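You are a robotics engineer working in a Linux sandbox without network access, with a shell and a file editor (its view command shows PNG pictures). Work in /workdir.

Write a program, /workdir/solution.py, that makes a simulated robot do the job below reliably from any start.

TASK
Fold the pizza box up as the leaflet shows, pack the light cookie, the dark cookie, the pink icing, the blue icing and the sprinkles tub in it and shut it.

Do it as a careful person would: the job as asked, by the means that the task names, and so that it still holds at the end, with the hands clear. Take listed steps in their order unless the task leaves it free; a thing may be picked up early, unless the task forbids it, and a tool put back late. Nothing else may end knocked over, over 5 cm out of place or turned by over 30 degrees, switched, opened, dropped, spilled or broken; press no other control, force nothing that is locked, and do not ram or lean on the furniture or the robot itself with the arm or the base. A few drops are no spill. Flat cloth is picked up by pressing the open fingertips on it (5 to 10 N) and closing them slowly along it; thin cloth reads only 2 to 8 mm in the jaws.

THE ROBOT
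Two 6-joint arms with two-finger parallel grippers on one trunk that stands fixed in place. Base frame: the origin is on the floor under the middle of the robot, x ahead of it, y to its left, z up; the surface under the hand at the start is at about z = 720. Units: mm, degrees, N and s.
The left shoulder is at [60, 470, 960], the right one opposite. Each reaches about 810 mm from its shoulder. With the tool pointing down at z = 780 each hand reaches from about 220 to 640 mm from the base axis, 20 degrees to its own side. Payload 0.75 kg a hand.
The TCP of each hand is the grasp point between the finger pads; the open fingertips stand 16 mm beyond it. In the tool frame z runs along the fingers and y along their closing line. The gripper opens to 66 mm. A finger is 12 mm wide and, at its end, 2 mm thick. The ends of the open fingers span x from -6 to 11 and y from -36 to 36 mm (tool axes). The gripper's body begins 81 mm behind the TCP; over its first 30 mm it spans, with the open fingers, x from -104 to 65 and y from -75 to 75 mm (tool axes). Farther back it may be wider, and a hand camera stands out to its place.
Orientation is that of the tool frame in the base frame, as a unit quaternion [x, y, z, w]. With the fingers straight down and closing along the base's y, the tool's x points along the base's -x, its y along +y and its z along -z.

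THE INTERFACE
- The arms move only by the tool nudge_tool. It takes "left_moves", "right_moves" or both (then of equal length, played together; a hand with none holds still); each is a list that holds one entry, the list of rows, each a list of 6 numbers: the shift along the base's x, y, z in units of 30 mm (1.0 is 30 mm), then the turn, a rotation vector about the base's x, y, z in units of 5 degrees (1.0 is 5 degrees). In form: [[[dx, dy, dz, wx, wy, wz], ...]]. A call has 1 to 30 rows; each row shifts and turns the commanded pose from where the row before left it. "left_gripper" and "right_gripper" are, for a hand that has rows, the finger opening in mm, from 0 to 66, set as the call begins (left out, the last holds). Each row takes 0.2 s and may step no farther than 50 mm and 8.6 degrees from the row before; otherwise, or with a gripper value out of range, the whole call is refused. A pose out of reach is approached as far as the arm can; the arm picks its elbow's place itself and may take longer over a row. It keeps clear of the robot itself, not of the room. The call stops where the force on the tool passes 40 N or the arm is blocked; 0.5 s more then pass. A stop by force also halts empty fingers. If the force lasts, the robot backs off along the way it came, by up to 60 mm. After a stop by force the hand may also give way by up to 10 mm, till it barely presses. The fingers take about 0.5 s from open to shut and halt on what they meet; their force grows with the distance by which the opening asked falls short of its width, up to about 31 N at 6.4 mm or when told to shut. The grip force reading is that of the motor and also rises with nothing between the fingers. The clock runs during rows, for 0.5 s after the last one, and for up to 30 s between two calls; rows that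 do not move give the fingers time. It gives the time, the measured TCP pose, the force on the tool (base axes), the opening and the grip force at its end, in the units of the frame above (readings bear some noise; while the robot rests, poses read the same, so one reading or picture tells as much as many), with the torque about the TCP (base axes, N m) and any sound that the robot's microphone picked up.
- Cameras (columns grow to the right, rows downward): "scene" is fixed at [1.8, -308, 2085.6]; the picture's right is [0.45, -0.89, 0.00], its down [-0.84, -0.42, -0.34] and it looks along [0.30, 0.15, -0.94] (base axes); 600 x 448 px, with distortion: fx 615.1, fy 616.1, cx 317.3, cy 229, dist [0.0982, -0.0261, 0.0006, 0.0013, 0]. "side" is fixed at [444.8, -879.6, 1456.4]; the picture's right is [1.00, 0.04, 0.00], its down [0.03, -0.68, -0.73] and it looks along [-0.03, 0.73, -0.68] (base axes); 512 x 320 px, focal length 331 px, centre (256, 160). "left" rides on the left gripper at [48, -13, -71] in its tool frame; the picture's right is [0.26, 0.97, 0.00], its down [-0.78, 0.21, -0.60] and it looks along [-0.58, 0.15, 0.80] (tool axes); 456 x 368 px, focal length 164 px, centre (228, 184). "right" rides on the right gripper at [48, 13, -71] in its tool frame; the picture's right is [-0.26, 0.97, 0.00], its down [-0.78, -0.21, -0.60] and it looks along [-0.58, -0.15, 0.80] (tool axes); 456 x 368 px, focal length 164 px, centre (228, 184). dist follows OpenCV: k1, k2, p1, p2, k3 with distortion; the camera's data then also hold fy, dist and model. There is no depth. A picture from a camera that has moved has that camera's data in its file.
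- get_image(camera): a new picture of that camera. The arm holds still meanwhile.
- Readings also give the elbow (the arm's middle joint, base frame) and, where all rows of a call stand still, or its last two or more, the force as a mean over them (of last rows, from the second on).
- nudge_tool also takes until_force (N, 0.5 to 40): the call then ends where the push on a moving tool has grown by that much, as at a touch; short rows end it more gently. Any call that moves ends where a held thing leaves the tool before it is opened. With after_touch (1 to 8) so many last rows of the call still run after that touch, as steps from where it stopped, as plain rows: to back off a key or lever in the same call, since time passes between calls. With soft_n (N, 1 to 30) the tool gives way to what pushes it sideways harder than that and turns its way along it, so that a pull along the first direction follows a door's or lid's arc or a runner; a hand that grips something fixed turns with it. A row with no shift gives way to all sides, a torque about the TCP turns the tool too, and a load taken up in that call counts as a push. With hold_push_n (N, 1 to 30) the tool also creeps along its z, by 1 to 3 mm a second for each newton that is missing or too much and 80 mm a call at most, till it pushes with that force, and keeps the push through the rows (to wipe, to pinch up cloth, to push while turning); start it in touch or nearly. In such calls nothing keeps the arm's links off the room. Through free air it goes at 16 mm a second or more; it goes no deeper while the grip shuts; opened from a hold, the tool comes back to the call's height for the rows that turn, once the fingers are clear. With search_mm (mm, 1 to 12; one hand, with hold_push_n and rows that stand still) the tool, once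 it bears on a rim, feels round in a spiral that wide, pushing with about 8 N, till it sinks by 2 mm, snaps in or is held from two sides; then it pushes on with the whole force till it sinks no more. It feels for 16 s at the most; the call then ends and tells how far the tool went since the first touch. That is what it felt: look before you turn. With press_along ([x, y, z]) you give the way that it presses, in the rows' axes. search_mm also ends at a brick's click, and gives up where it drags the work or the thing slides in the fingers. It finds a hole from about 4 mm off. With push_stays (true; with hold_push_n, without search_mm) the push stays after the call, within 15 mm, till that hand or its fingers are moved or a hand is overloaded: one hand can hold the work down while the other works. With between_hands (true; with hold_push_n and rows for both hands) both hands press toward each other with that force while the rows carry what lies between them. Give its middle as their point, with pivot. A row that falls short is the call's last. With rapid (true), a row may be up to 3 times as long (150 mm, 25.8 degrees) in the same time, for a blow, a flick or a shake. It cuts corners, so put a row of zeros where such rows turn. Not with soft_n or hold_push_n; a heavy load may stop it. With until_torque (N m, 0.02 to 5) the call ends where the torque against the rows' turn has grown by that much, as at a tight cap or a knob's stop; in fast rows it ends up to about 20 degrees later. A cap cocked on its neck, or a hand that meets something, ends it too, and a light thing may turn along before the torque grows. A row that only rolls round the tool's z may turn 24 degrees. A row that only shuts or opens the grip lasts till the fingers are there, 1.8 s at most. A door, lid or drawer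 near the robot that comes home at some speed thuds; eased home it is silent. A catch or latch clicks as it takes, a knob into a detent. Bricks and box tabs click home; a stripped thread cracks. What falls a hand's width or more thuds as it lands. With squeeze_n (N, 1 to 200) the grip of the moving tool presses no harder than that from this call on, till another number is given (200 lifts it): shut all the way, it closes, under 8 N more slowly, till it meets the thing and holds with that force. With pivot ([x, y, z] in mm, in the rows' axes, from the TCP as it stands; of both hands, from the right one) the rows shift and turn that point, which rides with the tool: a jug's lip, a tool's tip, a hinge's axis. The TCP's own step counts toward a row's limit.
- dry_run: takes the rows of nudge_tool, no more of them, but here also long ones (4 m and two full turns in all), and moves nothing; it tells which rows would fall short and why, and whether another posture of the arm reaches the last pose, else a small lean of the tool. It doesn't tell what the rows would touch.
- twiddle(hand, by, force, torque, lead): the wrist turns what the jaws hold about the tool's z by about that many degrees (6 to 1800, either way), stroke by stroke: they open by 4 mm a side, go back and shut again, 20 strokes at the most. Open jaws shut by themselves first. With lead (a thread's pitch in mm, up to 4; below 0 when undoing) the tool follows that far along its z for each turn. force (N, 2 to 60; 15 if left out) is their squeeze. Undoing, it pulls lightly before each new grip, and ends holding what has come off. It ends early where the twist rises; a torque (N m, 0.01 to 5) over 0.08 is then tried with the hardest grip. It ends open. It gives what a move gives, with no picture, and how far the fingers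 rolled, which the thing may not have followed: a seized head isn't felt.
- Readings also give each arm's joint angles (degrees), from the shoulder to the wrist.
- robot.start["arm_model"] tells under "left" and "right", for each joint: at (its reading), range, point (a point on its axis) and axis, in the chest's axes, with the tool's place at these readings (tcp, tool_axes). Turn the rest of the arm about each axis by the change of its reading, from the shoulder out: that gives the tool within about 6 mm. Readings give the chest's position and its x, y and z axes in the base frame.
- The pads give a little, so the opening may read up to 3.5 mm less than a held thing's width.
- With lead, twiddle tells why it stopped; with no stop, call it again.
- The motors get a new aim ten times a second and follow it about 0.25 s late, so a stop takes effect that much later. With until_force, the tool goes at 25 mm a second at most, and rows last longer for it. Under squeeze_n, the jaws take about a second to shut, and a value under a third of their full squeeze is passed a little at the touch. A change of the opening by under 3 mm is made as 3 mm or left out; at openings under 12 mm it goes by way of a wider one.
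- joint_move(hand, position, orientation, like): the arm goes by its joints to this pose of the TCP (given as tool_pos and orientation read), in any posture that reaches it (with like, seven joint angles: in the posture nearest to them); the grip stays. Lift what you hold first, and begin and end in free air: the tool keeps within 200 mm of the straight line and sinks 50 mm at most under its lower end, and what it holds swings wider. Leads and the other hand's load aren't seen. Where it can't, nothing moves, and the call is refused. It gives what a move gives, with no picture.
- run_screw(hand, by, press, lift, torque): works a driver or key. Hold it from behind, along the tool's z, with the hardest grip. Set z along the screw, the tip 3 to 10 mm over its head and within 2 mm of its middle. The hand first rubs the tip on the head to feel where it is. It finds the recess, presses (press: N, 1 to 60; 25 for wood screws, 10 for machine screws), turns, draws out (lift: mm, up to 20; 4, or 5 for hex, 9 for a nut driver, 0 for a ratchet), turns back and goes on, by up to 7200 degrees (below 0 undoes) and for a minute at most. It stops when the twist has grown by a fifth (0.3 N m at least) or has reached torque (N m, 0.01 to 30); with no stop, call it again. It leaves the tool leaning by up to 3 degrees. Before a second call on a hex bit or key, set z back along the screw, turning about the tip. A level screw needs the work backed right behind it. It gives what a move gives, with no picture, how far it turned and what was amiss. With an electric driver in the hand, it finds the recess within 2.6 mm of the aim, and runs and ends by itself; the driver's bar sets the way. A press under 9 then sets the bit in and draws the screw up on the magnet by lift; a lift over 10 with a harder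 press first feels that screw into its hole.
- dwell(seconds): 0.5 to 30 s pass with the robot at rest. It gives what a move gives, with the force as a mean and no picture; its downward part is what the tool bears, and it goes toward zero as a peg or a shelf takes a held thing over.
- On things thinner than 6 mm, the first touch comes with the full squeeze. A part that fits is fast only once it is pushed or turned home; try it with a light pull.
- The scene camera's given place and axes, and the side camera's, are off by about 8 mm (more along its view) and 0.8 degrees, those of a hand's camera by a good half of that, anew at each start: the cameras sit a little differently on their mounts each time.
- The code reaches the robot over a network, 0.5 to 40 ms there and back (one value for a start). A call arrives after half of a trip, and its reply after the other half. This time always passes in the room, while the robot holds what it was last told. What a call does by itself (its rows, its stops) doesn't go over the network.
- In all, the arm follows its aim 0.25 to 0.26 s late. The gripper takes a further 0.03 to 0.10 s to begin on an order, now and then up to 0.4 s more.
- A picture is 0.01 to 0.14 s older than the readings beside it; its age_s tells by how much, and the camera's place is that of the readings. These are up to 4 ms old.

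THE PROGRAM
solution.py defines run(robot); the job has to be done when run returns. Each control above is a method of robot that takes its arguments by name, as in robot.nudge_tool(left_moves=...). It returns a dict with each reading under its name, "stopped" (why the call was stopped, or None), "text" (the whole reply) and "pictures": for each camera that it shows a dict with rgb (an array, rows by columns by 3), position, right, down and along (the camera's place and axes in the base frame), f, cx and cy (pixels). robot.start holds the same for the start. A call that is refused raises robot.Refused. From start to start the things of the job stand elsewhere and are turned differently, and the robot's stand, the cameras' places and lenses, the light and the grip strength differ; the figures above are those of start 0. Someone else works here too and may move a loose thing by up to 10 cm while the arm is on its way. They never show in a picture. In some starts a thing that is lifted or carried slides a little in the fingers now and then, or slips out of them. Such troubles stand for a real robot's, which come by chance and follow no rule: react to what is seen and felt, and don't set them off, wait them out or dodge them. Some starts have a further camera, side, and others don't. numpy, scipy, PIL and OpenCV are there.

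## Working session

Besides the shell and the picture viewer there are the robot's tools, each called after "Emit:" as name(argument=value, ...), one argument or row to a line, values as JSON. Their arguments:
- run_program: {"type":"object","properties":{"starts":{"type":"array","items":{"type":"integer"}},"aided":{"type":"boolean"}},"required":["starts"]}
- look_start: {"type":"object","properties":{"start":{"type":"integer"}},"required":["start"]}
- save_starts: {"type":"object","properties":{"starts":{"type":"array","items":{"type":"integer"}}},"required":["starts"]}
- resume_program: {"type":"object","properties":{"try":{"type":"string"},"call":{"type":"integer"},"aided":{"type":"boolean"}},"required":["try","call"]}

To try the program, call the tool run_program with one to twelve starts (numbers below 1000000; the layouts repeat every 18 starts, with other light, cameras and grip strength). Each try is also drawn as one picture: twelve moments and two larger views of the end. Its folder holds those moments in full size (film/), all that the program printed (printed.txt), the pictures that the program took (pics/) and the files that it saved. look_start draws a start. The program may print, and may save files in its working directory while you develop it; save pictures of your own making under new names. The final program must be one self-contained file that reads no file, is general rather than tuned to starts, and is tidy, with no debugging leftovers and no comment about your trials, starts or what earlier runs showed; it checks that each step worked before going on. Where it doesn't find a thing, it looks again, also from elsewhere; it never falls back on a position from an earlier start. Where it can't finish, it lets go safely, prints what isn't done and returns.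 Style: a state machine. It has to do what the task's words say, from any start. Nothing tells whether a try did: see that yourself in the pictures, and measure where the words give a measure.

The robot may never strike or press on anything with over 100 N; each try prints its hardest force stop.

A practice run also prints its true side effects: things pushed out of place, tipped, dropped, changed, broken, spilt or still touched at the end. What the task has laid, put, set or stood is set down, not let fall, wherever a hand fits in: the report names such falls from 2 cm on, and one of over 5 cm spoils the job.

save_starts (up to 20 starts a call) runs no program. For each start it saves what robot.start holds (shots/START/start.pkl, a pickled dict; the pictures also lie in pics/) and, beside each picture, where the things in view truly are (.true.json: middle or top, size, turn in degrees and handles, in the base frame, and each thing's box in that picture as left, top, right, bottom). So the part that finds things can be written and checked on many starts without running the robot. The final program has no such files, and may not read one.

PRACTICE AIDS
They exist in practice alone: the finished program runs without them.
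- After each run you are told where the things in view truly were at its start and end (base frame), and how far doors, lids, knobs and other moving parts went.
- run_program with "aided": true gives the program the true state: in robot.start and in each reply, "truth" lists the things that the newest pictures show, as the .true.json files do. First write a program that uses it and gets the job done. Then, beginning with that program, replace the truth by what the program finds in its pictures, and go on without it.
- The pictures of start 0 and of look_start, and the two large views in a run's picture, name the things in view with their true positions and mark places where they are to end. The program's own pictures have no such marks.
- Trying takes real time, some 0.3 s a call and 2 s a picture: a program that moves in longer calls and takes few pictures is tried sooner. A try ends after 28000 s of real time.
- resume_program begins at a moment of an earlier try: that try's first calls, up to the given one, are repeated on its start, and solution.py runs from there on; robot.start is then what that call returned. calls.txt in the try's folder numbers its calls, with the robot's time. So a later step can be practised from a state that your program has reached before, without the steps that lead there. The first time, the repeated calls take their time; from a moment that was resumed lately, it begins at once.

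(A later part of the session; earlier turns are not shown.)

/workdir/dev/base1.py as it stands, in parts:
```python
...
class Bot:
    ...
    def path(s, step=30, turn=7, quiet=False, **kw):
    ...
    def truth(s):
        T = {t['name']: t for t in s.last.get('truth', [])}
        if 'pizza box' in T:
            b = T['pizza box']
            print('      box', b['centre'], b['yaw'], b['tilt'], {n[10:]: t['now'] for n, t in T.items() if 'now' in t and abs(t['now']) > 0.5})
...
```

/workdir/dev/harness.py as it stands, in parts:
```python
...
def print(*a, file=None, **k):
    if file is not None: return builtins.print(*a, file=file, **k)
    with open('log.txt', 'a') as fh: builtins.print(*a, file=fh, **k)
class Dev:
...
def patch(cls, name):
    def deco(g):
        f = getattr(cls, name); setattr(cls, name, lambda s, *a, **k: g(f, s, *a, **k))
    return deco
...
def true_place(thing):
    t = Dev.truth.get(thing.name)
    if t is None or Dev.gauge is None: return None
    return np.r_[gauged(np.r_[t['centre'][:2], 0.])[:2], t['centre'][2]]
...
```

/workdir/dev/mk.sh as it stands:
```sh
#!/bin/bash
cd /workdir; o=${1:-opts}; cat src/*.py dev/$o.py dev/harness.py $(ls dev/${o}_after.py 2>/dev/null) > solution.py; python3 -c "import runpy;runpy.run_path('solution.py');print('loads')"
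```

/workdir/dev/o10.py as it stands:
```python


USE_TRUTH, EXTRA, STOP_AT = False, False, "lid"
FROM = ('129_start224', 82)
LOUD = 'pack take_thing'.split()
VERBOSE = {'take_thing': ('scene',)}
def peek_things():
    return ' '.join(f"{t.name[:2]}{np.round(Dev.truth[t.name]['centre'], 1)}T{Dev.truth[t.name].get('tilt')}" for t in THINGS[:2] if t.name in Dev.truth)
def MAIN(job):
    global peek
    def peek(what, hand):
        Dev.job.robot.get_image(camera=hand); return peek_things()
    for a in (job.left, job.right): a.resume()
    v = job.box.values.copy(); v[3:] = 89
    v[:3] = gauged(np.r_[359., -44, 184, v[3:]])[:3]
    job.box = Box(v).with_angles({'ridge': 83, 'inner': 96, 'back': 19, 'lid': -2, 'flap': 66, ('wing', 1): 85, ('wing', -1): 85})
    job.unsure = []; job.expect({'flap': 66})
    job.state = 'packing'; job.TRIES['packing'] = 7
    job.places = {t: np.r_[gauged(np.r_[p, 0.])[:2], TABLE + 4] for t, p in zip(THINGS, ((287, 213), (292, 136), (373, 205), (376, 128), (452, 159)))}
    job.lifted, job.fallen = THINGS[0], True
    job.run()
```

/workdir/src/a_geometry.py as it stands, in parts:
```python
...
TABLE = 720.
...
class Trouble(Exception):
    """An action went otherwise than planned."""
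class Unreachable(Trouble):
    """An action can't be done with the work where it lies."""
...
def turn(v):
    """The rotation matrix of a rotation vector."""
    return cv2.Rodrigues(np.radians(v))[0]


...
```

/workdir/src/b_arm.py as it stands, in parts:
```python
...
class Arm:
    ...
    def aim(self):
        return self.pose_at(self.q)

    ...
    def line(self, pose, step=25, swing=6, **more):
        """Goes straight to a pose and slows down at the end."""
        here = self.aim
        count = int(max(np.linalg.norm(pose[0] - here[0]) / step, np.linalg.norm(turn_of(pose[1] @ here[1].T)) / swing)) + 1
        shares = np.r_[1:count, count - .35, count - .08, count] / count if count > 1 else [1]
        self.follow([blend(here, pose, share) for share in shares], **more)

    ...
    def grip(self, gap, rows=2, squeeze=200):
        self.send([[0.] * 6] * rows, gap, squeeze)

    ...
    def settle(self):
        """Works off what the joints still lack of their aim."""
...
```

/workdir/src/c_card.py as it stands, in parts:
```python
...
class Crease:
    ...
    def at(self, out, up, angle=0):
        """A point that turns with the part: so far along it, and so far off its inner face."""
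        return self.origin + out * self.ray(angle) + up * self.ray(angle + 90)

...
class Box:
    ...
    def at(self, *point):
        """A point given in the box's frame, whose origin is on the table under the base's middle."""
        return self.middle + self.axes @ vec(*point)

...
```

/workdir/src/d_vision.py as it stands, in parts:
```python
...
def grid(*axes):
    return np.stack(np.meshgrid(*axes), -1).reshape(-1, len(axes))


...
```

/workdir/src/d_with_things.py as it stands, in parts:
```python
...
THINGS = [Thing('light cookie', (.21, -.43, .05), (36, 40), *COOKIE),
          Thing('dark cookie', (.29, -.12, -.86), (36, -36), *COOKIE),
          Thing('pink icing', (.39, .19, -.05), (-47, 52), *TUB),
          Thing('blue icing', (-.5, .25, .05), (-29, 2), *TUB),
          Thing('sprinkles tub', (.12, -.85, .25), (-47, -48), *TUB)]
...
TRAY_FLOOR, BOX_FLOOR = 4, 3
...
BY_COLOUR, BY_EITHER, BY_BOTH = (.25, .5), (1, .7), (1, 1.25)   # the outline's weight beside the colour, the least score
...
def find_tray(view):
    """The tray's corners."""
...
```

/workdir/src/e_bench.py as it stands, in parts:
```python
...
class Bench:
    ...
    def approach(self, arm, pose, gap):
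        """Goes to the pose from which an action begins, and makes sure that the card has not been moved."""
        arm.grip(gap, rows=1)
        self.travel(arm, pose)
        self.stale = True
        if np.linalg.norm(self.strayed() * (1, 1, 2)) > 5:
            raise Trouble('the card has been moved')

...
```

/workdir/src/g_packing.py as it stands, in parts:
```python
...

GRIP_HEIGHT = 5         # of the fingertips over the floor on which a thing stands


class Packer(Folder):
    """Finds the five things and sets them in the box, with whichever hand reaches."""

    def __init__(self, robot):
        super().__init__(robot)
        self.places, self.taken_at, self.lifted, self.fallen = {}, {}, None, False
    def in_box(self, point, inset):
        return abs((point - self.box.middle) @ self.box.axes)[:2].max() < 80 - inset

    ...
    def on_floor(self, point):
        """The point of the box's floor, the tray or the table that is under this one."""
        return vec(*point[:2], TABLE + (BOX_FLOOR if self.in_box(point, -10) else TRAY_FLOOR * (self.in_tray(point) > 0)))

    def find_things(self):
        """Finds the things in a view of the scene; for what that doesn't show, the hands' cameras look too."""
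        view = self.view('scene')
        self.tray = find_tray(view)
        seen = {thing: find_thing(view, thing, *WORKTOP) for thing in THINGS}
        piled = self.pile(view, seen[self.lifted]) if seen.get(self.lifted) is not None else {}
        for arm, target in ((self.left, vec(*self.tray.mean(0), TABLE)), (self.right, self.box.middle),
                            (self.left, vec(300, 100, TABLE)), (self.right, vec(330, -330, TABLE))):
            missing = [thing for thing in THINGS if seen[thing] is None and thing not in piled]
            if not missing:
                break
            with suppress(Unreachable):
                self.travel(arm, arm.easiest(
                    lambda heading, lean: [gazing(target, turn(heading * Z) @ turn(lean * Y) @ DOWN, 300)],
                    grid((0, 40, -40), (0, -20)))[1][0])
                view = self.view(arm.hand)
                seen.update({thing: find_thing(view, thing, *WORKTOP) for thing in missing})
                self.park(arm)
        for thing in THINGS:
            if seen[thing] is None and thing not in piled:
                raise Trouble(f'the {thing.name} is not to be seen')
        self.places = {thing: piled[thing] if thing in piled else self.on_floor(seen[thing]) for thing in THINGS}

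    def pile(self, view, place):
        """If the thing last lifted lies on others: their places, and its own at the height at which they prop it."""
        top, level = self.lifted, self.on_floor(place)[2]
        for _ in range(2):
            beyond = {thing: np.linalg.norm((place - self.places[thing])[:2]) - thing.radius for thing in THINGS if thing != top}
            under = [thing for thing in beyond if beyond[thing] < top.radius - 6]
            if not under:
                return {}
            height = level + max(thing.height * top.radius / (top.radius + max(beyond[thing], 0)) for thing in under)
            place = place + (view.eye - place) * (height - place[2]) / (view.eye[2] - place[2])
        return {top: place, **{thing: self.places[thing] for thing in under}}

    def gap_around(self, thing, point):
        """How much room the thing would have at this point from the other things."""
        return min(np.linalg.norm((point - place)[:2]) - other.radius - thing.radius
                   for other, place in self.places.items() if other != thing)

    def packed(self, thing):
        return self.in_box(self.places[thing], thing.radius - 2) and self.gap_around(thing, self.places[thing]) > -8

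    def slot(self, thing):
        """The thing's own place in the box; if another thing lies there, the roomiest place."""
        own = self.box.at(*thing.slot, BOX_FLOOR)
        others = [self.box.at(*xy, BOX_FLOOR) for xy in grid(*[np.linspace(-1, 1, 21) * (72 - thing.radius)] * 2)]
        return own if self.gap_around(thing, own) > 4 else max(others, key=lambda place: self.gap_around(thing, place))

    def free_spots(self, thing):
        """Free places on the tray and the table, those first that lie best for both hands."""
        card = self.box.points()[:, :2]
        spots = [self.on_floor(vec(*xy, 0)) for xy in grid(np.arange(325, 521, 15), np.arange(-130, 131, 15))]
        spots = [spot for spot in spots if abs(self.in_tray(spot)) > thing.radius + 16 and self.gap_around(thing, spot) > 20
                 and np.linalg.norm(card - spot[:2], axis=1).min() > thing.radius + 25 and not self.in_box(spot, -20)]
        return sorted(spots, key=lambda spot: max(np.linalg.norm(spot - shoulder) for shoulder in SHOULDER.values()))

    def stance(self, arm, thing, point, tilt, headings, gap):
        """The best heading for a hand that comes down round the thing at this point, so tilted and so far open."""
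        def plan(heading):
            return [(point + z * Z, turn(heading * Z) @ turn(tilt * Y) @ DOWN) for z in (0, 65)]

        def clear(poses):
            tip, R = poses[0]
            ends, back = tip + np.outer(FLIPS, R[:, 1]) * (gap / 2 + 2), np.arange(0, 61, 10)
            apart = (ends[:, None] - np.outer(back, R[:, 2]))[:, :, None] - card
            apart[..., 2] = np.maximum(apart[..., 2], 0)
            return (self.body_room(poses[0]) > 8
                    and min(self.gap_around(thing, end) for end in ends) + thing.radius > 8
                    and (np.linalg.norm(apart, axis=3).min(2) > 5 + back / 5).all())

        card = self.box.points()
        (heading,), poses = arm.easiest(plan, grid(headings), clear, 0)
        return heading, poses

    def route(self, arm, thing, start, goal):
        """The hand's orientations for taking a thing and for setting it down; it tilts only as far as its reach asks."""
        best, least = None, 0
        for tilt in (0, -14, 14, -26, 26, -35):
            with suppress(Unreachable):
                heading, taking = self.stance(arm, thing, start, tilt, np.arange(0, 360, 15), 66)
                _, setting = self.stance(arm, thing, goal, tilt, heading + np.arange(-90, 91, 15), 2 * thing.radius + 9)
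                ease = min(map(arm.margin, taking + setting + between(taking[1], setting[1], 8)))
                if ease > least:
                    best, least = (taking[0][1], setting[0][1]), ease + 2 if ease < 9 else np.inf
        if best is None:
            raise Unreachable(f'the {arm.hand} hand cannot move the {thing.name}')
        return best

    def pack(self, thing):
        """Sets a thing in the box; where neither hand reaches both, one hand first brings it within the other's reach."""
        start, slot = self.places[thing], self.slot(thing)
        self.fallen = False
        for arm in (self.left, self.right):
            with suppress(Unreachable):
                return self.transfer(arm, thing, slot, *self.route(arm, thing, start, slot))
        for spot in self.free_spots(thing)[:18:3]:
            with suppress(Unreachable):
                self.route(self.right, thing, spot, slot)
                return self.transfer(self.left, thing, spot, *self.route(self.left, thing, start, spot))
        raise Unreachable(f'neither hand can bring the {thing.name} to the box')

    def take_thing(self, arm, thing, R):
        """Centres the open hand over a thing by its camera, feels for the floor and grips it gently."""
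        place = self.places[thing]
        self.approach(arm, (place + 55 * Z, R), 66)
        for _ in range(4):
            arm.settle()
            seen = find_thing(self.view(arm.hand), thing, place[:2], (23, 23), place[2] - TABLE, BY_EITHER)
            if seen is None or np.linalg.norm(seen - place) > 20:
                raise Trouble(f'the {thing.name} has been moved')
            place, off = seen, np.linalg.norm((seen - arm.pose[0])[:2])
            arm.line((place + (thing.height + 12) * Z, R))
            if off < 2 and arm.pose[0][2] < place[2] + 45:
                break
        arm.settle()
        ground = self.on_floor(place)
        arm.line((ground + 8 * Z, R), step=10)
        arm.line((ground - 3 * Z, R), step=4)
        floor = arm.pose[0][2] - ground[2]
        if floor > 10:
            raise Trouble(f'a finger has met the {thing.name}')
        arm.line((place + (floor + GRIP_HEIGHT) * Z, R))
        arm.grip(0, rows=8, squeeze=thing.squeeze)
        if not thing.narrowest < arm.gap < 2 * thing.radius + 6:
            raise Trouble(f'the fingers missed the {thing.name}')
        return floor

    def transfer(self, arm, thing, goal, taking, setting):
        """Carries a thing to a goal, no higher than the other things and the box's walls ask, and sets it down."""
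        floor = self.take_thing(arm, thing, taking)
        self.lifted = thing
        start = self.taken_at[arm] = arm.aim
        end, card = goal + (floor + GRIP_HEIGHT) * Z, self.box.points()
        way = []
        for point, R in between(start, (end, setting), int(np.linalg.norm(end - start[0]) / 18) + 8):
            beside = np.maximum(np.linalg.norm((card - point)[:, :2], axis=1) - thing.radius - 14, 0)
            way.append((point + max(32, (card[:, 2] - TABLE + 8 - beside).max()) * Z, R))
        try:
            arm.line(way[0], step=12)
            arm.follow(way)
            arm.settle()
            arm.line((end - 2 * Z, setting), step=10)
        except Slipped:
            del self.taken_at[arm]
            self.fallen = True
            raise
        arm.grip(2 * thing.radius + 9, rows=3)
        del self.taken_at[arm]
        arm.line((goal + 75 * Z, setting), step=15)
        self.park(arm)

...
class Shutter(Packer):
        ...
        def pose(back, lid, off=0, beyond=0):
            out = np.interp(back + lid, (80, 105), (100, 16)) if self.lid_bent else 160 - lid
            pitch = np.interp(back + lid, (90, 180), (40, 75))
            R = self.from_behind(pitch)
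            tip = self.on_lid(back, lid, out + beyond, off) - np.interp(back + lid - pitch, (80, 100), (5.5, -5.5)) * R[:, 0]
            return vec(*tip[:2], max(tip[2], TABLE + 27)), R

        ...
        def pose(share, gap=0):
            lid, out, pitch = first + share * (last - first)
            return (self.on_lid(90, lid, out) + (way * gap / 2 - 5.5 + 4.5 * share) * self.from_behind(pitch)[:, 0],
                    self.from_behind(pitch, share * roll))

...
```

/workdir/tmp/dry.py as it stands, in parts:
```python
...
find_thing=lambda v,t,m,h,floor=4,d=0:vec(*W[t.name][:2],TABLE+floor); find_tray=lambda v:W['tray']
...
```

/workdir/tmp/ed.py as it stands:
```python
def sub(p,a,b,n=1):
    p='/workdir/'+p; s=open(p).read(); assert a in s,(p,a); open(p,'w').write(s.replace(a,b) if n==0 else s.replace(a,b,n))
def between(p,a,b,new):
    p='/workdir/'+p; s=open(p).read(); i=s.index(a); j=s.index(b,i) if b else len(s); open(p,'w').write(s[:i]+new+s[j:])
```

```bash
cd /workdir; cp keep/solution_127.py solution.py; cat runs/131_start224/log.txt runs/131_start224/printed.txt | cut -c1-220
```

```text
restored 129_start224 113.5 sides
   moved [ 9  1 -1] err [-0.2  0.4  0. ] fl=68(+2) eNf=-0(+89) eFf=-0(+89)
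   things lie[ 3 -1  0]T28 dae[0 1 0] pie[2 1 0] ble[0 1 0] spe[0 1 0]
1167s#91 pack light cookie
1167s#91 take_thing left light cookie
1173s#93 l [  -4 -374  265] e [ 0 -1  1] F [-2  1 -3] g 66.0 65.5 0.0 li[301. 173. 743.]T28 da[292. 135. 732.]T0
1177s#97 l [  52 -216   71] e [0 2 0] F [ 9 -8  3] g  65.5 0.1 li[301. 173. 743.]T28 da[292. 135. 732.]T0
1178s#99 l [  54 -219   70] e [ 1 -1  0] F [-10  11  -7] g  65.5 0.0 li[301. 173. 743.]T28 da[292. 135. 732.]T0
1178s#101 l [  53 -219   70] e [ 0 -1  0] F [-7  7 -7] g  65.5 0.1 li[301. 173. 743.]T28 da[292. 135. 732.]T0
1179s#103 l [  53 -219   70] e [ 0 -1  0] F [-6  5 -6] g 66.0 65.5 0.0 li[301. 173. 743.]T28 da[292. 135. 732.]T0
1181s#106 l [  54 -221   43] e [ 0  0 -1] F [-2  3  5] g  65.5 0.0 li[301. 173. 743.]T28 da[292. 135. 732.]T0
1181s#108 l [  54 -221   42] e [ 1 -1 -1] F [-7  6 -8] g  65.5 0.1 li[301. 173. 743.]T28 da[292. 135. 732.]T0
1182s#110 l [  53 -221   45] e [0 0 1] F [ 2 -2 -8] g  65.5 0.1 li[301. 173. 743.]T28 da[292. 135. 732.]T0
1183s#112 l [  52 -219   45] e [-1  2  1] F [ 7 -6  4] g  65.5 0.0 li[301. 173. 743.]T28 da[292. 135. 732.]T0
1184s#114 l [  52 -220   44] e [-1  1  1] F [ 6 -5  4] g 66.0 65.5 0.1 li[301. 173. 743.]T28 da[292. 135. 732.]T0
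1184s#117 l [  49 -221   44] e [-2  2  1] F [-4  4  0] g  65.5 0.0 li[301. 173. 743.]T28 da[292. 135. 732.]T0
1185s#119 l [  54 -226   42] e [ 3 -2 -2] F [-3  3  0] g  65.5 0.0 li[301. 173. 743.]T28 da[292. 135. 732.]T0
1186s#121 l [  50 -226   43] e [-1 -2  0] F [ 8 -6 -1] g  65.5 0.0 li[301. 173. 743.]T28 da[292. 135. 732.]T0
1187s#123 l [  52 -226   41] e [ 0 -2 -2] F [-5  5  1] g  65.5 0.0 li[301. 173. 743.]T28 da[292. 135. 732.]T0
1187s#125 l [  52 -226   41] e [ 1 -2 -2] F [-4  3  1] g 66.0 65.5 0.2 li[301. 173. 743.]T28 da[292. 135. 732.]T0
1188s#128 l [  58 -214   42] e [ 0 -1 -1] F [ 7 -8  4] g  65.5 0.1 li[301. 173. 743.]T28 da[292. 135. 732.]T0
1189s#130 l [  59 -213   43] e [ 1  0 -1] F [-9  8 -7] g  65.5 0.0 li[301. 173. 743.]T28 da[292. 135. 732.]T0
1190s#132 l [  57 -212   45] e [-1  1  1] F [ 3 -1 -8] g  65.5 0.1 li[301. 173. 743.]T28 da[292. 135. 732.]T0
1190s#134 l [  60 -214   44] e [ 2 -1  1] F [-8  9 -6] g  65.5 0.1 li[301. 173. 743.]T28 da[292. 135. 732.]T0
1191s#136 l [  60 -214   44] e [ 2 -1  0] F [-8  9 -6] g 66.0 65.5 0.1 li[301. 173. 743.]T28 da[292. 135. 732.]T0
1192s#139 l [  55 -222   43] e [ 2 -1  0] F [-8  8 -9] g  65.5 0.1 li[301. 173. 743.]T28 da[292. 135. 732.]T0
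1193s#141 l [  54 -221   43] e [ 0 -1 -1] F [ 9 -6  4] g  65.5 0.0 li[301. 173. 743.]T28 da[292. 135. 732.]T0
1194s#143 l [  52 -221   11] e [-1  0 -1] F [ 6 -6  6] g  65.5 0.1 li[301. 173. 743.]T28 da[292. 135. 732.]T0
1196s#145 l [  52 -219    6] e [-2  2  5] F [ 8 -9 19] g  66.1 0.7 li[302. 171. 743.]T28 da[293. 134. 732.]T0
1197s#147 l [  54 -223   21] e [ 1 -2 -1] F [-8  7 -8] g  65.5 0.0 li[302. 171. 743.]T28 da[293. 134. 732.]T0
1203s#149 l [  55 -223   25] e [ 2 -2  2] F [-6  6 -7] g 0.0 0.0 0.2 li[271. 176. 732.]T0 da[288. 124. 732.]T0
   took tilt 26 gap 0.0 off [14.  20.5] z 24.6
packing: the fingers missed the light cookie
   moved [0 0 0] err [-0.2  0.8 -0.1] fl=68(-0) eNf=-0(+89) eFf=-0(+89)
   things lie[ 3 -3 10] dae[ 4 12  0] pie[1 1 0] ble[1 0 0] spe[1 1 0]
1215s#161 pack light cookie
1215s#161 take_thing left light cookie
1222s#163 l [  -8 -371  270] e [-2  0  5] F [-1  1 -4] g 66.0 65.8 0.0 li[271. 176. 732.]T0 da[288. 124. 732.]T0
1226s#167 l [  83 -219   69] e [0 1 0] F [-9 13 -6] g  65.8 0.0 li[271. 176. 732.]T0 da[288. 124. 732.]T0
1227s#169 l [  84 -220   69] e [1 0 0] F [-6  7 -6] g  65.8 0.0 li[271. 176. 732.]T0 da[288. 124. 732.]T0
1228s#171 l [  84 -221   69] e [2 0 0] F [  6 -11   3] g  65.8 0.0 li[271. 176. 732.]T0 da[288. 124. 732.]T0
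1229s#173 l [  83 -219   69] e [ 1  1 -1] F [  8 -12   2] g 66.0 65.8 0.1 li[271. 176. 732.]T0 da[288. 124. 732.]T0
1230s#176 l [  75 -222   42] e [-2  1  0] F [ 8 -8  4] g  65.8 0.0 li[271. 176. 732.]T0 da[288. 124. 732.]T0
1231s#178 l [  76 -224   42] e [-1 -1  0] F [-9 12 -7] g  65.8 0.1 li[271. 176. 732.]T0 da[288. 124. 732.]T0
1232s#180 l [  74 -222   45] e [-2  1  3] F [ 2 -3 -7] g  65.8 0.1 li[271. 176. 732.]T0 da[288. 124. 732.]T0
1232s#182 l [  76 -224   41] e [ 0 -1 -1] F [-2  3  5] g  65.8 0.0 li[271. 176. 732.]T0 da[288. 124. 732.]T0
1233s#184 l [  77 -224   40] e [ 0 -1 -2] F [-3  3  5] g 66.0 65.8 0.1 li[271. 176. 732.]T0 da[288. 124. 732.]T0
1234s#187 l [  72 -221   41] e [ 0 -1 -1] F [  9 -11   4] g  65.8 0.1 li[271. 176. 732.]T0 da[288. 124. 732.]T0
1235s#189 l [  70 -219   44] e [-1  2  1] F [ 2 -3 -7] g  65.8 0.2 li[271. 176. 732.]T0 da[288. 124. 732.]T0
1236s#191 l [  71 -220   44] e [0 0 2] F [-10  13  -7] g  65.8 0.0 li[271. 176. 732.]T0 da[288. 124. 732.]T0
1236s#193 l [  72 -221   41] e [ 0  0 -1] F [0 0 4] g  65.8 0.1 li[271. 176. 732.]T0 da[288. 124. 732.]T0
1237s#195 l [  72 -222   41] e [ 1 -1 -1] F [-1  0  4] g 66.0 65.8 0.0 li[271. 176. 732.]T0 da[288. 124. 732.]T0
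1238s#198 l [  71 -220   43] e [0 1 1] F [ 10 -11   3] g  65.8 0.0 li[271. 176. 732.]T0 da[288. 124. 732.]T0
1238s#200 l [  71 -221   42] e [ 0  0 -1] F [-2  3  3] g  65.8 0.0 li[271. 176. 732.]T0 da[288. 124. 732.]T0
1239s#202 l [  70 -221   44] e [-1 -1  2] F [-7 10 -8] g  65.8 0.0 li[271. 176. 732.]T0 da[288. 124. 732.]T0
1240s#204 l [  69 -220   43] e [-2  1  1] F [  8 -10   4] g  65.8 0.2 li[271. 176. 732.]T0 da[288. 124. 732.]T0
1241s#206 l [  68 -219   42] e [-2  2  0] F [  8 -11   4] g 66.0 65.8 0.1 li[271. 176. 732.]T0 da[288. 124. 732.]T0
1242s#209 l [  69 -220   43] e [-2  0  1] F [  7 -13   4] g  65.8 0.0 li[271. 176. 732.]T0 da[288. 124. 732.]T0
1243s#211 l [  70 -220   42] e [-1  0  0] F [-3  2  4] g  65.8 0.0 li[271. 176. 732.]T0 da[288. 124. 732.]T0
1243s#213 l [  72 -220   43] e [1 0 1] F [-10  12  -5] g  65.8 0.1 li[271. 176. 732.]T0 da[288. 124. 732.]T0
1244s#215 l [  69 -219   42] e [-2  1  0] F [  9 -11   3] g  65.8 0.1 li[271. 176. 732.]T0 da[288. 124. 732.]T0
1246s#217 l [  69 -217   21] e [-2  3  9] F [  6 -10  22] g  65.5 0.0 li[271. 176. 732.]T0 da[288. 124. 732.]T0
1247s#219 l [  66 -216    6] e [-5  4  5] F [ 4 -7 12] g  65.8 0.1 li[269. 178. 732.]T0 da[-10450.  15600. -59992.]T0
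1247s#219 heard: crash
1248s#221 l [  70 -221   22] e [ 0 -2  0] F [-8 11 -8] g  65.8 0.1 li[269. 178. 732.]T0 da[-10450.  15600. -59992.]T0
1254s#223 l [  72 -223   24] e [ 1 -3  2] F [-5  7 -7] g 0.0 0.0 8.3 li[269. 178. 732.]T0 da[-10450.  15600. -59992.]T0
   took tilt 26 gap 0.0 off [ 7.6 -6.8] z 23.8
packing: the fingers missed the light cookie
   moved [ 0 -1  0] err [-0.4  0.6  0.1] fl=68(+0) eNf=-0(+89) eFf=-0(+89)
   things lie[ 4 -2 10] dae[ 10864 -15379  60724] pie[1 1 0] ble[0 1 0] spe[0 1 0]
1268s#235 pack light cookie
1268s#235 take_thing left light cookie
1274s#237 l [  -7 -373  265] e [ 0 -2  0] F [-5  2 -2] g 66.0 65.8 0.0 li[269. 178. 732.]T0 da[-10450.  15600. -59992.]T0
1279s#241 l [  83 -222   68] e [ 1  1 -1] F [-9 10 -6] g  65.8 0.0 li[269. 178. 732.]T0 da[-10450.  15600. -59992.]T0
1279s#243 l [  85 -224   70] e [ 2 -1  1] F [-3  3 -6] g  65.8 0.1 li[269. 178. 732.]T0 da[-10450.  15600. -59992.]T0
1280s#245 l [  84 -223   69] e [1 0 0] F [  7 -11   3] g  65.8 0.0 li[269. 178. 732.]T0 da[-10450.  15600. -59992.]T0
1281s#247 l [  83 -222   69] e [1 1 0] F [  7 -10   2] g 66.0 65.8 0.0 li[269. 178. 732.]T0 da[-10450.  15600. -59992.]T0
1282s#250 l [  76 -224   41] e [-1  1  0] F [ 7 -7  5] g  65.8 0.1 li[269. 178. 732.]T0 da[-10450.  15600. -59992.]T0
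1283s#252 l [  77 -225   41] e [ 0 -1 -1] F [-9 12 -6] g  65.8 0.1 li[269. 178. 732.]T0 da[-10450.  15600. -59992.]T0
1284s#254 l [  76 -225   42] e [-1  0  0] F [ 10 -11   4] g  65.8 0.2 li[269. 178. 732.]T0 da[-10450.  15600. -59992.]T0
1284s#256 l [  75 -225   40] e [-2 -1 -1] F [  9 -10   3] g  65.8 0.0 li[269. 178. 732.]T0 da[-10450.  15600. -59992.]T0
1285s#258 l [  75 -225   40] e [-2 -1 -1] F [  8 -11   3] g 66.0 65.8 0.1 li[269. 178. 732.]T0 da[-10450.  15600. -59992.]T0
1286s#261 l [  71 -223   41] e [-1  0  0] F [ 8 -9  3] g  65.8 0.0 li[269. 178. 732.]T0 da[-10450.  15600. -59992.]T0
1287s#263 l [  71 -223   41] e [-1  0  0] F [ 10 -11   4] g 66.0 65.8 0.1 li[269. 178. 732.]T0 da[-10450.  15600. -59992.]T0
1288s#266 l [  71 -225   42] e [-1  0  0] F [-8 12 -6] g  65.8 0.0 li[269. 178. 732.]T0 da[-10450.  15600. -59992.]T0
1289s#268 l [  71 -223   11] e [-1  1 -1] F [ 7 -9  6] g  65.8 0.1 li[269. 178. 732.]T0 da[-10450.  15600. -59992.]T0
1291s#270 l [  69 -221    7] e [-3  3  6] F [  7 -12  19] g  65.5 0.0 li[269. 178. 732.]T0 da[-10450.  15600. -59992.]T0
1292s#272 l [  70 -225   21] e [-1 -1 -1] F [-8 11 -9] g  65.8 0.0 li[269. 178. 732.]T0 da[-10450.  15600. -59992.]T0
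1298s#274 l [  72 -227   23] e [ 0 -3  1] F [-4  6 -7] g 0.0 0.0 9.6 li[269. 178. 732.]T0 da[-10450.  15600. -59992.]T0
   took tilt 26 gap 0.0 off [ 5.3 -9.5] z 23.4
packing: the fingers missed the light cookie
Not done: packing, lid
1304s#277 end packing cpu 21
```

```bash
cd /workdir; cat tmp/ed.py; grep -n "def grid" -A4 src/a_geometry.py; grep -n "eye" src/d_vision.py | head; grep -n "fallen\|lifted" src/*.py tmp/dry.py tmp/mc2.py; sed -n 1,200p tmp/dry.py | grep -n "find_thing\|view" 
```

```text
def sub(p,a,b,n=1):
    p='/workdir/'+p; s=open(p).read(); assert a in s,(p,a); open(p,'w').write(s.replace(a,b) if n==0 else s.replace(a,b,n))
def between(p,a,b,new):
    p='/workdir/'+p; s=open(p).read(); i=s.index(a); j=s.index(b,i) if b else len(s); open(p,'w').write(s[:i]+new+s[j:])
15:            eye = vec(*picture['position'])
19:                eye, R = (eye - start[camera + '_tool_pos']) @ tool - TIP, tool.T @ R
20:            self.nominal[camera] = eye, R
24:        eye, R = self.nominal[camera]
28:            eye, R = tip + tool @ eye, tool @ R
29:            twists[self.FAULT[camera]] = [*map(spin, axes, points), *freedoms(np.eye(3), points[0])]
31:        eye, R = eye + R @ error[:3], R @ turn(error[3:])
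32:        twists[self.MOUNT[camera]] = freedoms(R, eye)
33:        return eye, R, twists
56:        eye, R, self.twists = self.rig.camera_pose(self.camera, self.joints)
src/f_folding.py:406:            lifted = pose(level, start, *style)
src/f_folding.py:407:            return ([pose(level, kept(top), *style, 60), (pose(slope, start, *style, 55)[0], lifted[1]),
src/f_folding.py:408:                     (pose(slope, start, *style)[0], lifted[1]), lifted]
src/f_folding.py:412:        style, (away, outside, around, lifted, *bend) = arm.easiest(plan, styles(30, 34, 38))
src/f_folding.py:416:        arm.line(lifted if start < 45 else around, gap=8)
src/g_packing.py:11:        self.places, self.taken_at, self.lifted, self.fallen = {}, {}, None, False
src/g_packing.py:29:        piled = self.pile(view, seen[self.lifted]) if seen.get(self.lifted) is not None else {}
src/g_packing.py:48:        """If the thing last lifted lies on others: their places, and its own at the height at which they prop it."""
src/g_packing.py:49:        top, level = self.lifted, self.on_floor(place)[2]
src/g_packing.py:116:        self.fallen = False
src/g_packing.py:155:        self.lifted = thing
src/g_packing.py:169:            self.fallen = True
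src/h_states.py:152:        if not loose and not self.fallen:
src/h_states.py:154:        thing = self.lifted if self.fallen or self.lifted in loose else loose[0]
19:Bench.view=lambda s,c:None; agreement=lambda *a:1.; support=lambda b,v:-abs(b.values-W['job'].box.values).sum()
21:find_thing=lambda v,t,m,h,floor=4,d=0:vec(*W[t.name][:2],TABLE+floor); find_tray=lambda v:W['tray']
```

```bash
cd /workdir; sed -n 36,70p src/d_vision.py; grep -n "grid" src/a_geometry.py; sed -n 15,60p tmp/dry.py
```

```text
class View:
    """A picture, prepared for finding edges, and the pose of the camera that took it."""

    def __init__(self, rig, camera, picture, joints=None):
        self.rig, self.camera, self.joints, self.slack = rig, camera, joints, np.zeros(6)
        self.rgb = np.ascontiguousarray(picture['rgb'])
        self.focal = vec(picture['f'], picture.get('fy', picture['f']))
        self.centre = vec(picture['cx'], picture['cy']) - .5
        self.distortion = vec(*picture.get('dist', (0,) * 5))
        brightest = self.rgb.max(2)
        dark = (brightest < .36 * np.percentile(brightest, 92)).astype(np.uint8)
        robot = cv2.dilate(cv2.erode(dark, np.ones((7, 7))), np.ones((15, 15)))
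        self.clear = (1 - robot).astype(np.float32)
        self.clear[:3] = self.clear[-3:] = self.clear[:, :3] = self.clear[:, -3:] = 0
        self.level = np.log(cv2.GaussianBlur(self.rgb[..., 1:].mean(2, dtype=np.float32), (0, 0), .7) + 20)
        self.faint = .025 + 2.5 * np.median(abs(self.level[2:] - self.level[:-2])[robot[1:-1] == 0])
        self.place()

    def place(self):
        """Sets the camera's pose from the rig and this view's own slack."""
        eye, R, self.twists = self.rig.camera_pose(self.camera, self.joints)
        self.eye, self.R = eye + R @ self.slack[:3], R @ turn(self.slack[3:])

    def project(self, points):
        local = (points - self.eye) @ self.R
        x, y = np.moveaxis(np.clip(local[..., :2] / np.maximum(local[..., 2:], 1), -1.6, 1.6), -1, 0)
        k1, k2, p1, p2, k3 = self.distortion
        r2 = x * x + y * y
        gain = 1 + r2 * (k1 + r2 * (k2 + r2 * k3))
        bent = (x * gain + 2 * p1 * x * y + p2 * (r2 + 2 * x * x), y * gain + p1 * (r2 + 2 * y * y) + 2 * p2 * x * y)
        return np.stack(bent, -1) * self.focal + self.centre

    @staticmethod
    def read(image, pixels):
        """The image's values at rows of pixels."""
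def jump(s,pose): s.q=s.solve(pose); s.command=links(s.hand,s.feed())[0]; ST['calls']+=1; track_(s)
_rows=Arm.rows
def rows(s): track_(s); return _rows(s)
Arm.send=send; Arm.jump=jump; Arm.hold=lambda s,t:None; Arm.rows=rows
Bench.view=lambda s,c:None; agreement=lambda *a:1.; support=lambda b,v:-abs(b.values-W['job'].box.values).sum()
Job.things_show=lambda s:False
find_thing=lambda v,t,m,h,floor=4,d=0:vec(*W[t.name][:2],TABLE+floor); find_tray=lambda v:W['tray']
_tr=Job.transfer
def tr(s,arm,thing,goal,a,b):
    _tr(s,arm,thing,goal,a,b); W[thing.name]=goal; ST['note']=f"{arm.hand[0].upper()}{'' if s.in_box(goal,0) else goal[:2]} t{np.degrees(np.arccos(-a[2,2])):.0f}"
Job.transfer=tr
def track(b,*a):
    return b.with_angles({'back':17}) if b['back']==20 else b
L=pickle.load(open('/workdir/tmp/layouts.pkl','rb'))
FOLDED={**{e:88 for e in EARS},('side',1):89,('side',-1):89,'front':90,'ridge':82,'inner':97,'back':18,'lid':-2,('wing',1):90,('wing',-1):90,'flap':68}
def dry(st,place=None,state='sides',angles={},loud=True,fault=0):
    T=L[st]; W.update({t.name:np.array(T[t.name]['centre']) for t in THINGS}); b=T['pizza box']
    c=np.mean([W[t.name][:2] for t in THINGS],0); yaw=T['pink icing']['yaw']; u=turn(yaw*Z)[:2,:2]; c=c+u@vec(0,8.7)
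    W['tray']=np.array([c+u@vec(85*i,135*j) for i,j in((1,1),(1,-1),(-1,-1),(-1,1))],np.float32)
    J=W['job']=Job(R0); J.rig.values[:24]=fault; J.tray=W['tray']; J.box=Box.flat(*(place or (*b['centre'][:2],b['yaw']%360))).with_angles(angles); J.state=state
    for a in (J.left,J.right): a.jump(PARKED[a.hand])
    for n in 'move_blank move_box start_side lift_side stand_side fold_ear tip_over raise_front roll_front lock_front level_ridge fold_wing fold_flap lift_lid pack shut_lid press_lid'.split():
        def g(*a,_f=getattr(J,n),_n=n):
            ST.update(m=99,low=99,x=0,note='')
            try: out=_f(*a)
            except Trouble as e: ST.setdefault('bad',Counter())[_n,type(e).__name__[0],str(a[0])[:16] if a else '']+=1; raise
            if loud: print(f"{_n[:6]}{ST['note'] or [int(x) for x in (a[0][:2] if 'move' in _n else a)]} m{ST['m']:.0f}"+f" z{ST['low']:.0f} x{ST['x']:.0f}"*(loud>1),end='; ')
            return out
        setattr(J,n,g)
    ST['calls']=0; t0=time.time(); print(st,round(W['tray'][:,1].min()),end=' '); J.run(); print('->',J.state,ST['calls'],dict(ST.pop('bad',{})))
if __name__=='__main__':
    if len(sys.argv)==1: dry(15,loud=2)
    elif sys.argv[1]=='pack':
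        for st in L: dry(st,(402,-215,187),'packing',FOLDED)
    elif sys.argv[1]=='mc':
        rng=np.random.default_rng(int(sys.argv[2]))
        for st in list(L)*2: dry(st,loud=False,fault=rng.normal(size=24)*Rig.DOUBT[:24]*.9)
    else:
        for st in L: dry(st,loud=False)
```

```bash
cd /workdir; cat > tmp/e127.py <<'E'
import sys; sys.path.insert(0,'/workdir/tmp')
from ed import *
p='src/g_packing.py'
sub(p,'''        self.places, self.taken_at, self.lifted, self.fallen = {}, {}, None, False
''','''        self.places, self.overhead, self.taken_at = {}, None, {}
        self.lifted, self.fallen, self.askew, self.missed_along = None, False, False, np.zeros(3)
''')
sub(p,'''GRIP_HEIGHT = 5         # of the fingertips over the floor on which a thing stands

''','''GRIP_HEIGHT = 5         # of the fingertips over the floor on which a thing stands


def rising(way):
    """The step along a direction that gains a millimetre of height."""
    return way / way[2]

''')
sub(p,"        self.tray = find_tray(view)\n","        self.tray, self.overhead = find_tray(view), view.eye\n")
sub(p,"self.pile(view, seen[self.lifted]) if","self.pile(seen) if")
between(p,"    def pile(","    def gap_around",'''    def pile(self, seen):
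        """If the thing last lifted lies on others: their places, and its own at the height at which they prop it."""
        top, place = self.lifted, seen[self.lifted]
        level = self.on_floor(place)[2]
        others = {thing: self.places[thing] if seen[thing] is None else self.on_floor(seen[thing])
                  for thing in THINGS if thing != top}
        for _ in range(2):
            beyond = {thing: np.linalg.norm((place - other)[:2]) - thing.radius for thing, other in others.items()}
            under = [thing for thing in beyond if beyond[thing] < top.radius - 6]
            if not under:
                return {}
            height = level + max(thing.height * top.radius / (top.radius + max(beyond[thing], 0)) for thing in under)
            place = place + (height - place[2]) * rising(self.overhead - place)
        return {top: place, **{thing: others[thing] for thing in under}}

''')
sub(p,"self.in_box(self.places[thing], thing.radius - 2) and","self.in_box(self.places[thing], thing.radius - 10) and")
between(p,"    def slot(","    def free_spots",'''    def slot(self, thing):
        """The thing's own place in the box; if another thing lies in the way, the nearest free place."""
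        own = self.box.at(*thing.slot, BOX_FLOOR)
        others = [self.box.at(*xy, BOX_FLOOR) for xy in grid(*[np.linspace(-1, 1, 31) * (72 - thing.radius)] * 2)]
        return max([own, *others], key=lambda place: (min(self.gap_around(thing, place), 5), -np.linalg.norm(place - own)))

''')
sub(p,"def stance(self, arm, thing, point, tilt, headings, gap):","def stance(self, arm, thing, point, tilt, headings, gap, room=8):")
sub(p,"+ thing.radius > 8\n","+ thing.radius > room\n")
between(p,"    def route(","    def pack(",'''    def route(self, arm, thing, start, goal):
        """The hand's orientations for taking a thing and for setting it down; it tilts only as far as its reach asks.

        Where it can, it keeps the fingers well away from the other things, and takes another grip than the one that missed.
        """
        best, least, every = None, 0, np.arange(0, 360, 15)
        untried = [heading for heading in every if abs(turn(heading * Z) @ Y @ self.missed_along) < .93]
        for headings, room in ((untried, 14), (untried, 8), (every, 8)):
            for tilt in (0, -14, 14, -26, 26, -35):
                with suppress(Unreachable):
                    heading, taking = self.stance(arm, thing, start, tilt, headings, 66, room)
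                    _, setting = self.stance(arm, thing, goal, tilt, heading + np.arange(-90, 91, 15), 2 * thing.radius + 9)
                    ease = min(map(arm.margin, taking + setting + between(taking[1], setting[1], 8)))
                    if ease > least:
                        best, least = (taking[0][1], setting[0][1]), ease + 2 if ease < 9 else np.inf
            if best:
                return best
        raise Unreachable(f'the {arm.hand} hand cannot move the {thing.name}')

''')
between(p,"    def take_thing(","    def transfer(",'''    def sight(self, arm, thing, place):
        """Where the hand's camera sees a thing. One that has slipped is as high as the scene's line of sight crosses that."""
        view, known = self.view(arm.hand), self.places[thing]
        seen = find_thing(view, thing, place[:2], (23, 23), place[2] - TABLE, BY_EITHER)
        if seen is None or np.linalg.norm(seen - place) > 20:
            raise Trouble(f'the {thing.name} has been moved')
        if not self.askew:
            return seen
        near, far = rising(view.eye - seen - thing.seen_at * Z), rising(self.overhead - known)
        apart, parting = known + (seen - known)[2] * far - seen, near - far
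        return seen + near * max(apart @ parting / (parting @ parting + .05), self.on_floor(seen)[2] - seen[2])

    def centre_over(self, arm, thing, R):
        """Brings the open hand just over a thing by its camera, and tells where the thing is."""
        places = [self.places[thing]]
        self.approach(arm, (places[0] + 55 * Z, R), 66)
        for _ in range(4):
            arm.settle()
            places.append(self.sight(arm, thing, places[-1]))
            off = arm.pose[0] - places[-1]
            arm.line((places[-1] + (thing.height + 12) * Z, R))
            if np.linalg.norm(off[:2]) < 2 and off[2] < 45:
                return places[-1]
        return np.median(places[2:], 0)

    def take_thing(self, arm, thing, R):
        """Feels down round a thing for the floor, in steps too short to crush what a finger may meet, and grips gently."""
        place = self.centre_over(arm, thing, R)
        ground = place + (self.on_floor(place) - place)[2] * rising(R[:, 2])
        arm.settle()
        self.missed_along = R[:, 1]
        for height in (20, 15, 11, 7, 3, -3):
            arm.line((ground + height * Z, R), step=10)
            floor = arm.pose[0][2] - ground[2]
            if floor > max(height + 5, 10):
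                raise Trouble(f'a finger has met something on its way to the {thing.name}')
        stacked = self.gap_around(thing, place) < -thing.radius
        arm.line(((place if stacked else ground) + (floor + GRIP_HEIGHT) * Z, R))
        arm.grip(0, rows=8, squeeze=thing.squeeze)
        if not thing.narrowest < arm.gap < 2 * thing.radius + 6:
            raise Trouble(f'the fingers missed the {thing.name}')
        self.missed_along = np.zeros(3)
        return floor

''')
sub(p,'''            self.fallen = True
            raise
''','''            self.fallen = self.askew = True
            raise
''')
sub(p,'''        del self.taken_at[arm]
        arm.line((goal + 75''','''        del self.taken_at[arm]
        self.askew = False
        arm.line((goal + 75''')
E
python3 tmp/e127.py; sed -i 's/Bench.view=lambda s,c:None/Bench.view=lambda s,c:type("V",(),{"eye":vec(0,-300,2080)})/' tmp/dry.py; grep -n "grid" src/*.py | head -2
sed -i "s/job.lifted, job.fallen = THINGS\[0\], True/job.lifted, job.fallen, job.askew = THINGS[0], True, True/; s/job.TRIES\['packing'\] = 7/job.TRIES['packing'] = 14/; s/^VERBOSE = .*/VERBOSE = {}/" dev/o10.py
cat > dev/o10_after.py <<'E'
@patch(Job, 'sight')
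def _(f, s, arm, thing, place):
    out = f(s, arm, thing, place); p = true_place(thing)
    print('   sight', (out - p + thing.height / 2 * Z).round(1), 'T', Dev.truth[thing.name].get('tilt')); return out
@patch(Arm, 'line')
def _(f, s, pose, step=25, **k):
    f(s, pose, step, **k)
    if step == 10: print('      z', round(s.aim[0][2] - TABLE, 1), 'e', (s.pose[0] - s.aim[0]).round(1), 'Fz', s.reading[s.hand + '_ft_force'][2])
E
dev/mk.sh o10; time python3 tmp/dry.py pack 2>&1 | cut -c1-200
```

```text
src/d_vision.py:159:def grid(*axes):
src/d_vision.py:160:    return np.stack(np.meshgrid(*axes), -1).reshape(-1, len(axes))
loads
0 70 move_b[365, -41] m12; packL t14 m6; packL t0 m12; packL t35 m8; packL t26 m12; packL t14 m14; move_b[370, -150] m12; shut_l[] m8; press_[] m26; -> done 151 {}
1 82 move_b[365, -30] m10; packL t14 m4; packL t0 m14; packL t35 m9; packL t14 m9; packL t14 m15; move_b[370, -150] m10; shut_l[] m8; press_[] m26; -> done 151 {}
2 -35 move_b[390, -260] m21; packR t26 m9; packR t14 m16; packR t35 m6; packR t26 m13; packR t35 m0; move_b[370, -150] m19; shut_l[] m8; press_[] m26; -> done 151 {}
3 8 move_b[390, -260] m21; packL[325. -10.] t26 m12; packR t0 m14; packL[325. -10.] t14 m15; packR t0 m14; packR t35 m4; packL[325.   5.] t0 m14; packR t14 m19; packR t35 m5; move_b[370, -150] m19; sh
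4 1 move_b[390, -260] m21; packR t26 m5; packR t14 m11; packR t35 m4; packR t26 m13; packR t35 m3; move_b[370, -150] m19; shut_l[] m8; press_[] m26; -> done 151 {}
5 -41 move_b[390, -260] m21; packL[325. -10.] t0 m11; packR t0 m14; packR t35 m11; packL[325.   5.] t14 m17; packR t0 m12; packR t26 m2; packL[325.   5.] t35 m9; packR t0 m12; move_b[370, -152] m20; s
6 -58 move_b[390, -260] m21; packL[325. -85.] t35 m5; packR t0 m18; packL[325. -85.] t26 m13; packR t0 m23; packR t35 m10; packR t35 m3; packR t26 m14; move_b[370, -169] m21; shut_l[] m9; press_[] m28
7 -30 move_b[390, -260] m21; packR t26 m9; packR t14 m16; packR t35 m6; packR t26 m12; packR t35 m2; move_b[370, -150] m19; shut_l[] m8; press_[] m26; -> done 151 {}
8 71 move_b[365, -40] m12; packL t26 m13; packL t0 m12; packL t35 m7; packL t26 m12; packL t14 m14; move_b[370, -150] m12; shut_l[] m8; press_[] m26; -> done 151 {}
9 20 move_b[390, -260] m21; packR t26 m4; packR t14 m11; packR t35 m2; packR t26 m11; packL[325. -25.] t14 m17; packR t0 m17; move_b[370, -150] m19; shut_l[] m8; press_[] m26; -> done 170 {}
10 49 move_b[365, -62] m15; packL t26 m9; packL t14 m16; packL t35 m4; packL t26 m8; packL t14 m10; move_b[370, -150] m15; shut_l[] m8; press_[] m26; -> done 151 {}
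11 -30 move_b[390, -260] m21; packR t26 m11; packR t0 m13; packR t26 m8; packR t14 m13; packR t35 m9; move_b[370, -150] m19; shut_l[] m8; press_[] m26; -> done 151 {}
12 -2 move_b[390, -260] m21; packL[325. -10.] t0 m11; packR t0 m14; packR t35 m10; packL[325.   5.] t14 m21; packR t0 m12; packR t35 m1; packL[325.   5.] t26 m11; packR t0 m12; move_b[370, -150] m19; 
13 125 move_b[365, -30] m10; packL t35 m6; packL t0 m14; packL t35 m7; packL t14 m9; packL t14 m15; move_b[370, -150] m10; shut_l[] m8; press_[] m26; -> done 151 {}
14 -57 move_b[390, -260] m21; packR t26 m2; packR t14 m11; packR t35 m2; packR t26 m12; packR t35 m2; move_b[370, -168] m21; shut_l[] m9; press_[] m28; -> done 151 {}
15 -106 move_b[390, -260] m21; packR t14 m11; packR t0 m16; packR t26 m11; packR t14 m16; packR t26 m9; move_b[370, -217] m26; shut_l[] m12; press_[] m34; -> done 151 {}
16 12 move_b[390, -260] m21; packR t35 m4; packR t14 m11; packR t35 m2; packR t26 m12; packR t35 m1; move_b[370, -150] m19; shut_l[] m8; press_[] m26; -> done 151 {}
17 44 move_b[365, -66] m8; packL[520. -10.] t35 m5; packL t26 m1; packL t14 m15; packL t35 m3; packL t26 m7; packL t14 m10; move_b[370, -150] m8; shut_l[] m8; press_[] m26; -> done 170 {}
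real	0m40.685s
user	0m40.744s
sys	0m0.108s
```

Emit:
resume_program(
  try="127_start224",
  call=672,
  aided=true,
)

```text
start 224: the program ran to its end; ended at 1465 s after 283 calls; force stops 0; side effects: none; picture: runs/132_start224/film.png
truly, at the start (base frame, mm): pizza box middle [401.0, -181.0, 721.0], turned 153.0 degrees; light cookie middle [287.0, 213.0, 732.0], turned -95.0 degrees; pizza box inside top [401.0, -183.0, 723.0], turned 153.0 degrees; dark cookie middle [292.0, 136.0, 732.0], turned -75.0 degrees; pink icing middle [373.0, 205.0, 735.0], turned -95.0 degrees; blue icing middle [376.0, 128.0, 735.0], turned -95.0 degrees; sprinkles tub middle [452.0, 159.0, 735.0], turned -95.0 degrees; pizza box right front ear middle [354.0, -20.0, 721.0], turned to -0.0 degrees (shut 90.0, open 0.0); pizza box right side middle [298.0, -129.0, 721.0], turned to 0.0 degrees (shut 90.0, open 0.0); pizza box front wall middle [456.0, -74.0, 721.0], turned to -0.0 degrees (shut 90.0, open 0.0); pizza box wall top middle [469.0, -50.0, 721.0], turned to -0.0 degrees (shut 90.0, open 0.0); pizza box inner wall middle [481.0, -26.0, 721.0], turned to 0.0 degrees (shut 90.0, open 0.0); teal party tray middle [365.0, 167.0, 725.0], turned -95.0 degrees; pizza box right back ear middle [244.0, -236.0, 721.0], turned to 0.0 degrees (shut 90.0, open 0.0); pizza box back wall middle [347.0, -289.0, 721.0], turned to -0.0 degrees (shut 90.0, open 0.0); pizza box left front ear middle [560.0, -125.0, 721.0], turned to -0.0 degrees (shut 90.0, open 0.0)
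truly, at the end (base frame, mm): pizza box middle [360.0, -54.0, 721.0], turned -175.0 degrees; light cookie middle [328.0, -86.0, 731.0], turned -34.0 degrees; pizza box inside top [360.0, -56.0, 723.0], turned -175.0 degrees; dark cookie middle [311.0, -21.0, 731.0], turned -127.0 degrees; pink icing middle [414.0, -108.0, 734.0], turned -171.0 degrees; blue icing middle [391.0, -57.0, 734.0], turned -136.0 degrees; sprinkles tub middle [406.0, -8.0, 734.0], turned -154.0 degrees; teal party tray middle [374.0, 153.0, 725.0], turned -94.0 degrees; pizza box lid flap middle [388.0, -372.0, 809.0], turned to 67.8 degrees (shut 90.0, open 0.0); pizza box wall top middle [352.0, 39.0, 770.0], turned to 82.4 degrees (shut 90.0, open 0.0); pizza box front wall middle [351.0, 43.0, 746.0], turned to 89.5 degrees (shut 90.0, open 0.0); pizza box inner wall middle [352.0, 36.0, 747.0], turned to 96.7 degrees (shut 90.0, open 0.0); lighting board middle [535.0, 665.0, 767.0], turned -180.0 degrees; pizza box right lid wing middle [293.0, -288.0, 782.0], turned to 90.6 degrees (shut 90.0, open 0.0); pizza box lid middle [380.0, -283.0, 763.0], turned to -1.9 degrees (shut 90.0, open 0.0)
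truly, parts that move: pizza box right front ear turns from 90 (shut) to 0 (open) degrees: -0 at the start, -0 to -0 on the way, -0 at the end; pizza box right side turns from 90 (shut) to 0 (open) degrees: 0 at the start, 0 to 89.7 on the way, 89.5 at the end; pizza box front wall turns from 90 (shut) to 0 (open) degrees: -0 at the start, -0 to 89.5 on the way, 89.5 at the end; pizza box wall top turns from 90 (shut) to 0 (open) degrees: -0 at the start, -0 to 82.4 on the way, 82.4 at the end; pizza box inner wall turns from 90 (shut) to 0 (open) degrees: 0 at the start, 0 to 96.8 on the way, 96.7 at the end; pizza box right back ear turns from 90 (shut) to 0 (open) degrees: 0 at the start, 0 to 89.8 on the way, 89.7 at the end; pizza box back wall turns from 90 (shut) to 0 (open) degrees: -0 at the start, -0 to 19 on the way, 18.7 at the end; pizza box left front ear turns from 90 (shut) to 0 (open) degrees: -0 at the start, -0 to -0 on the way, -0 at the end
```

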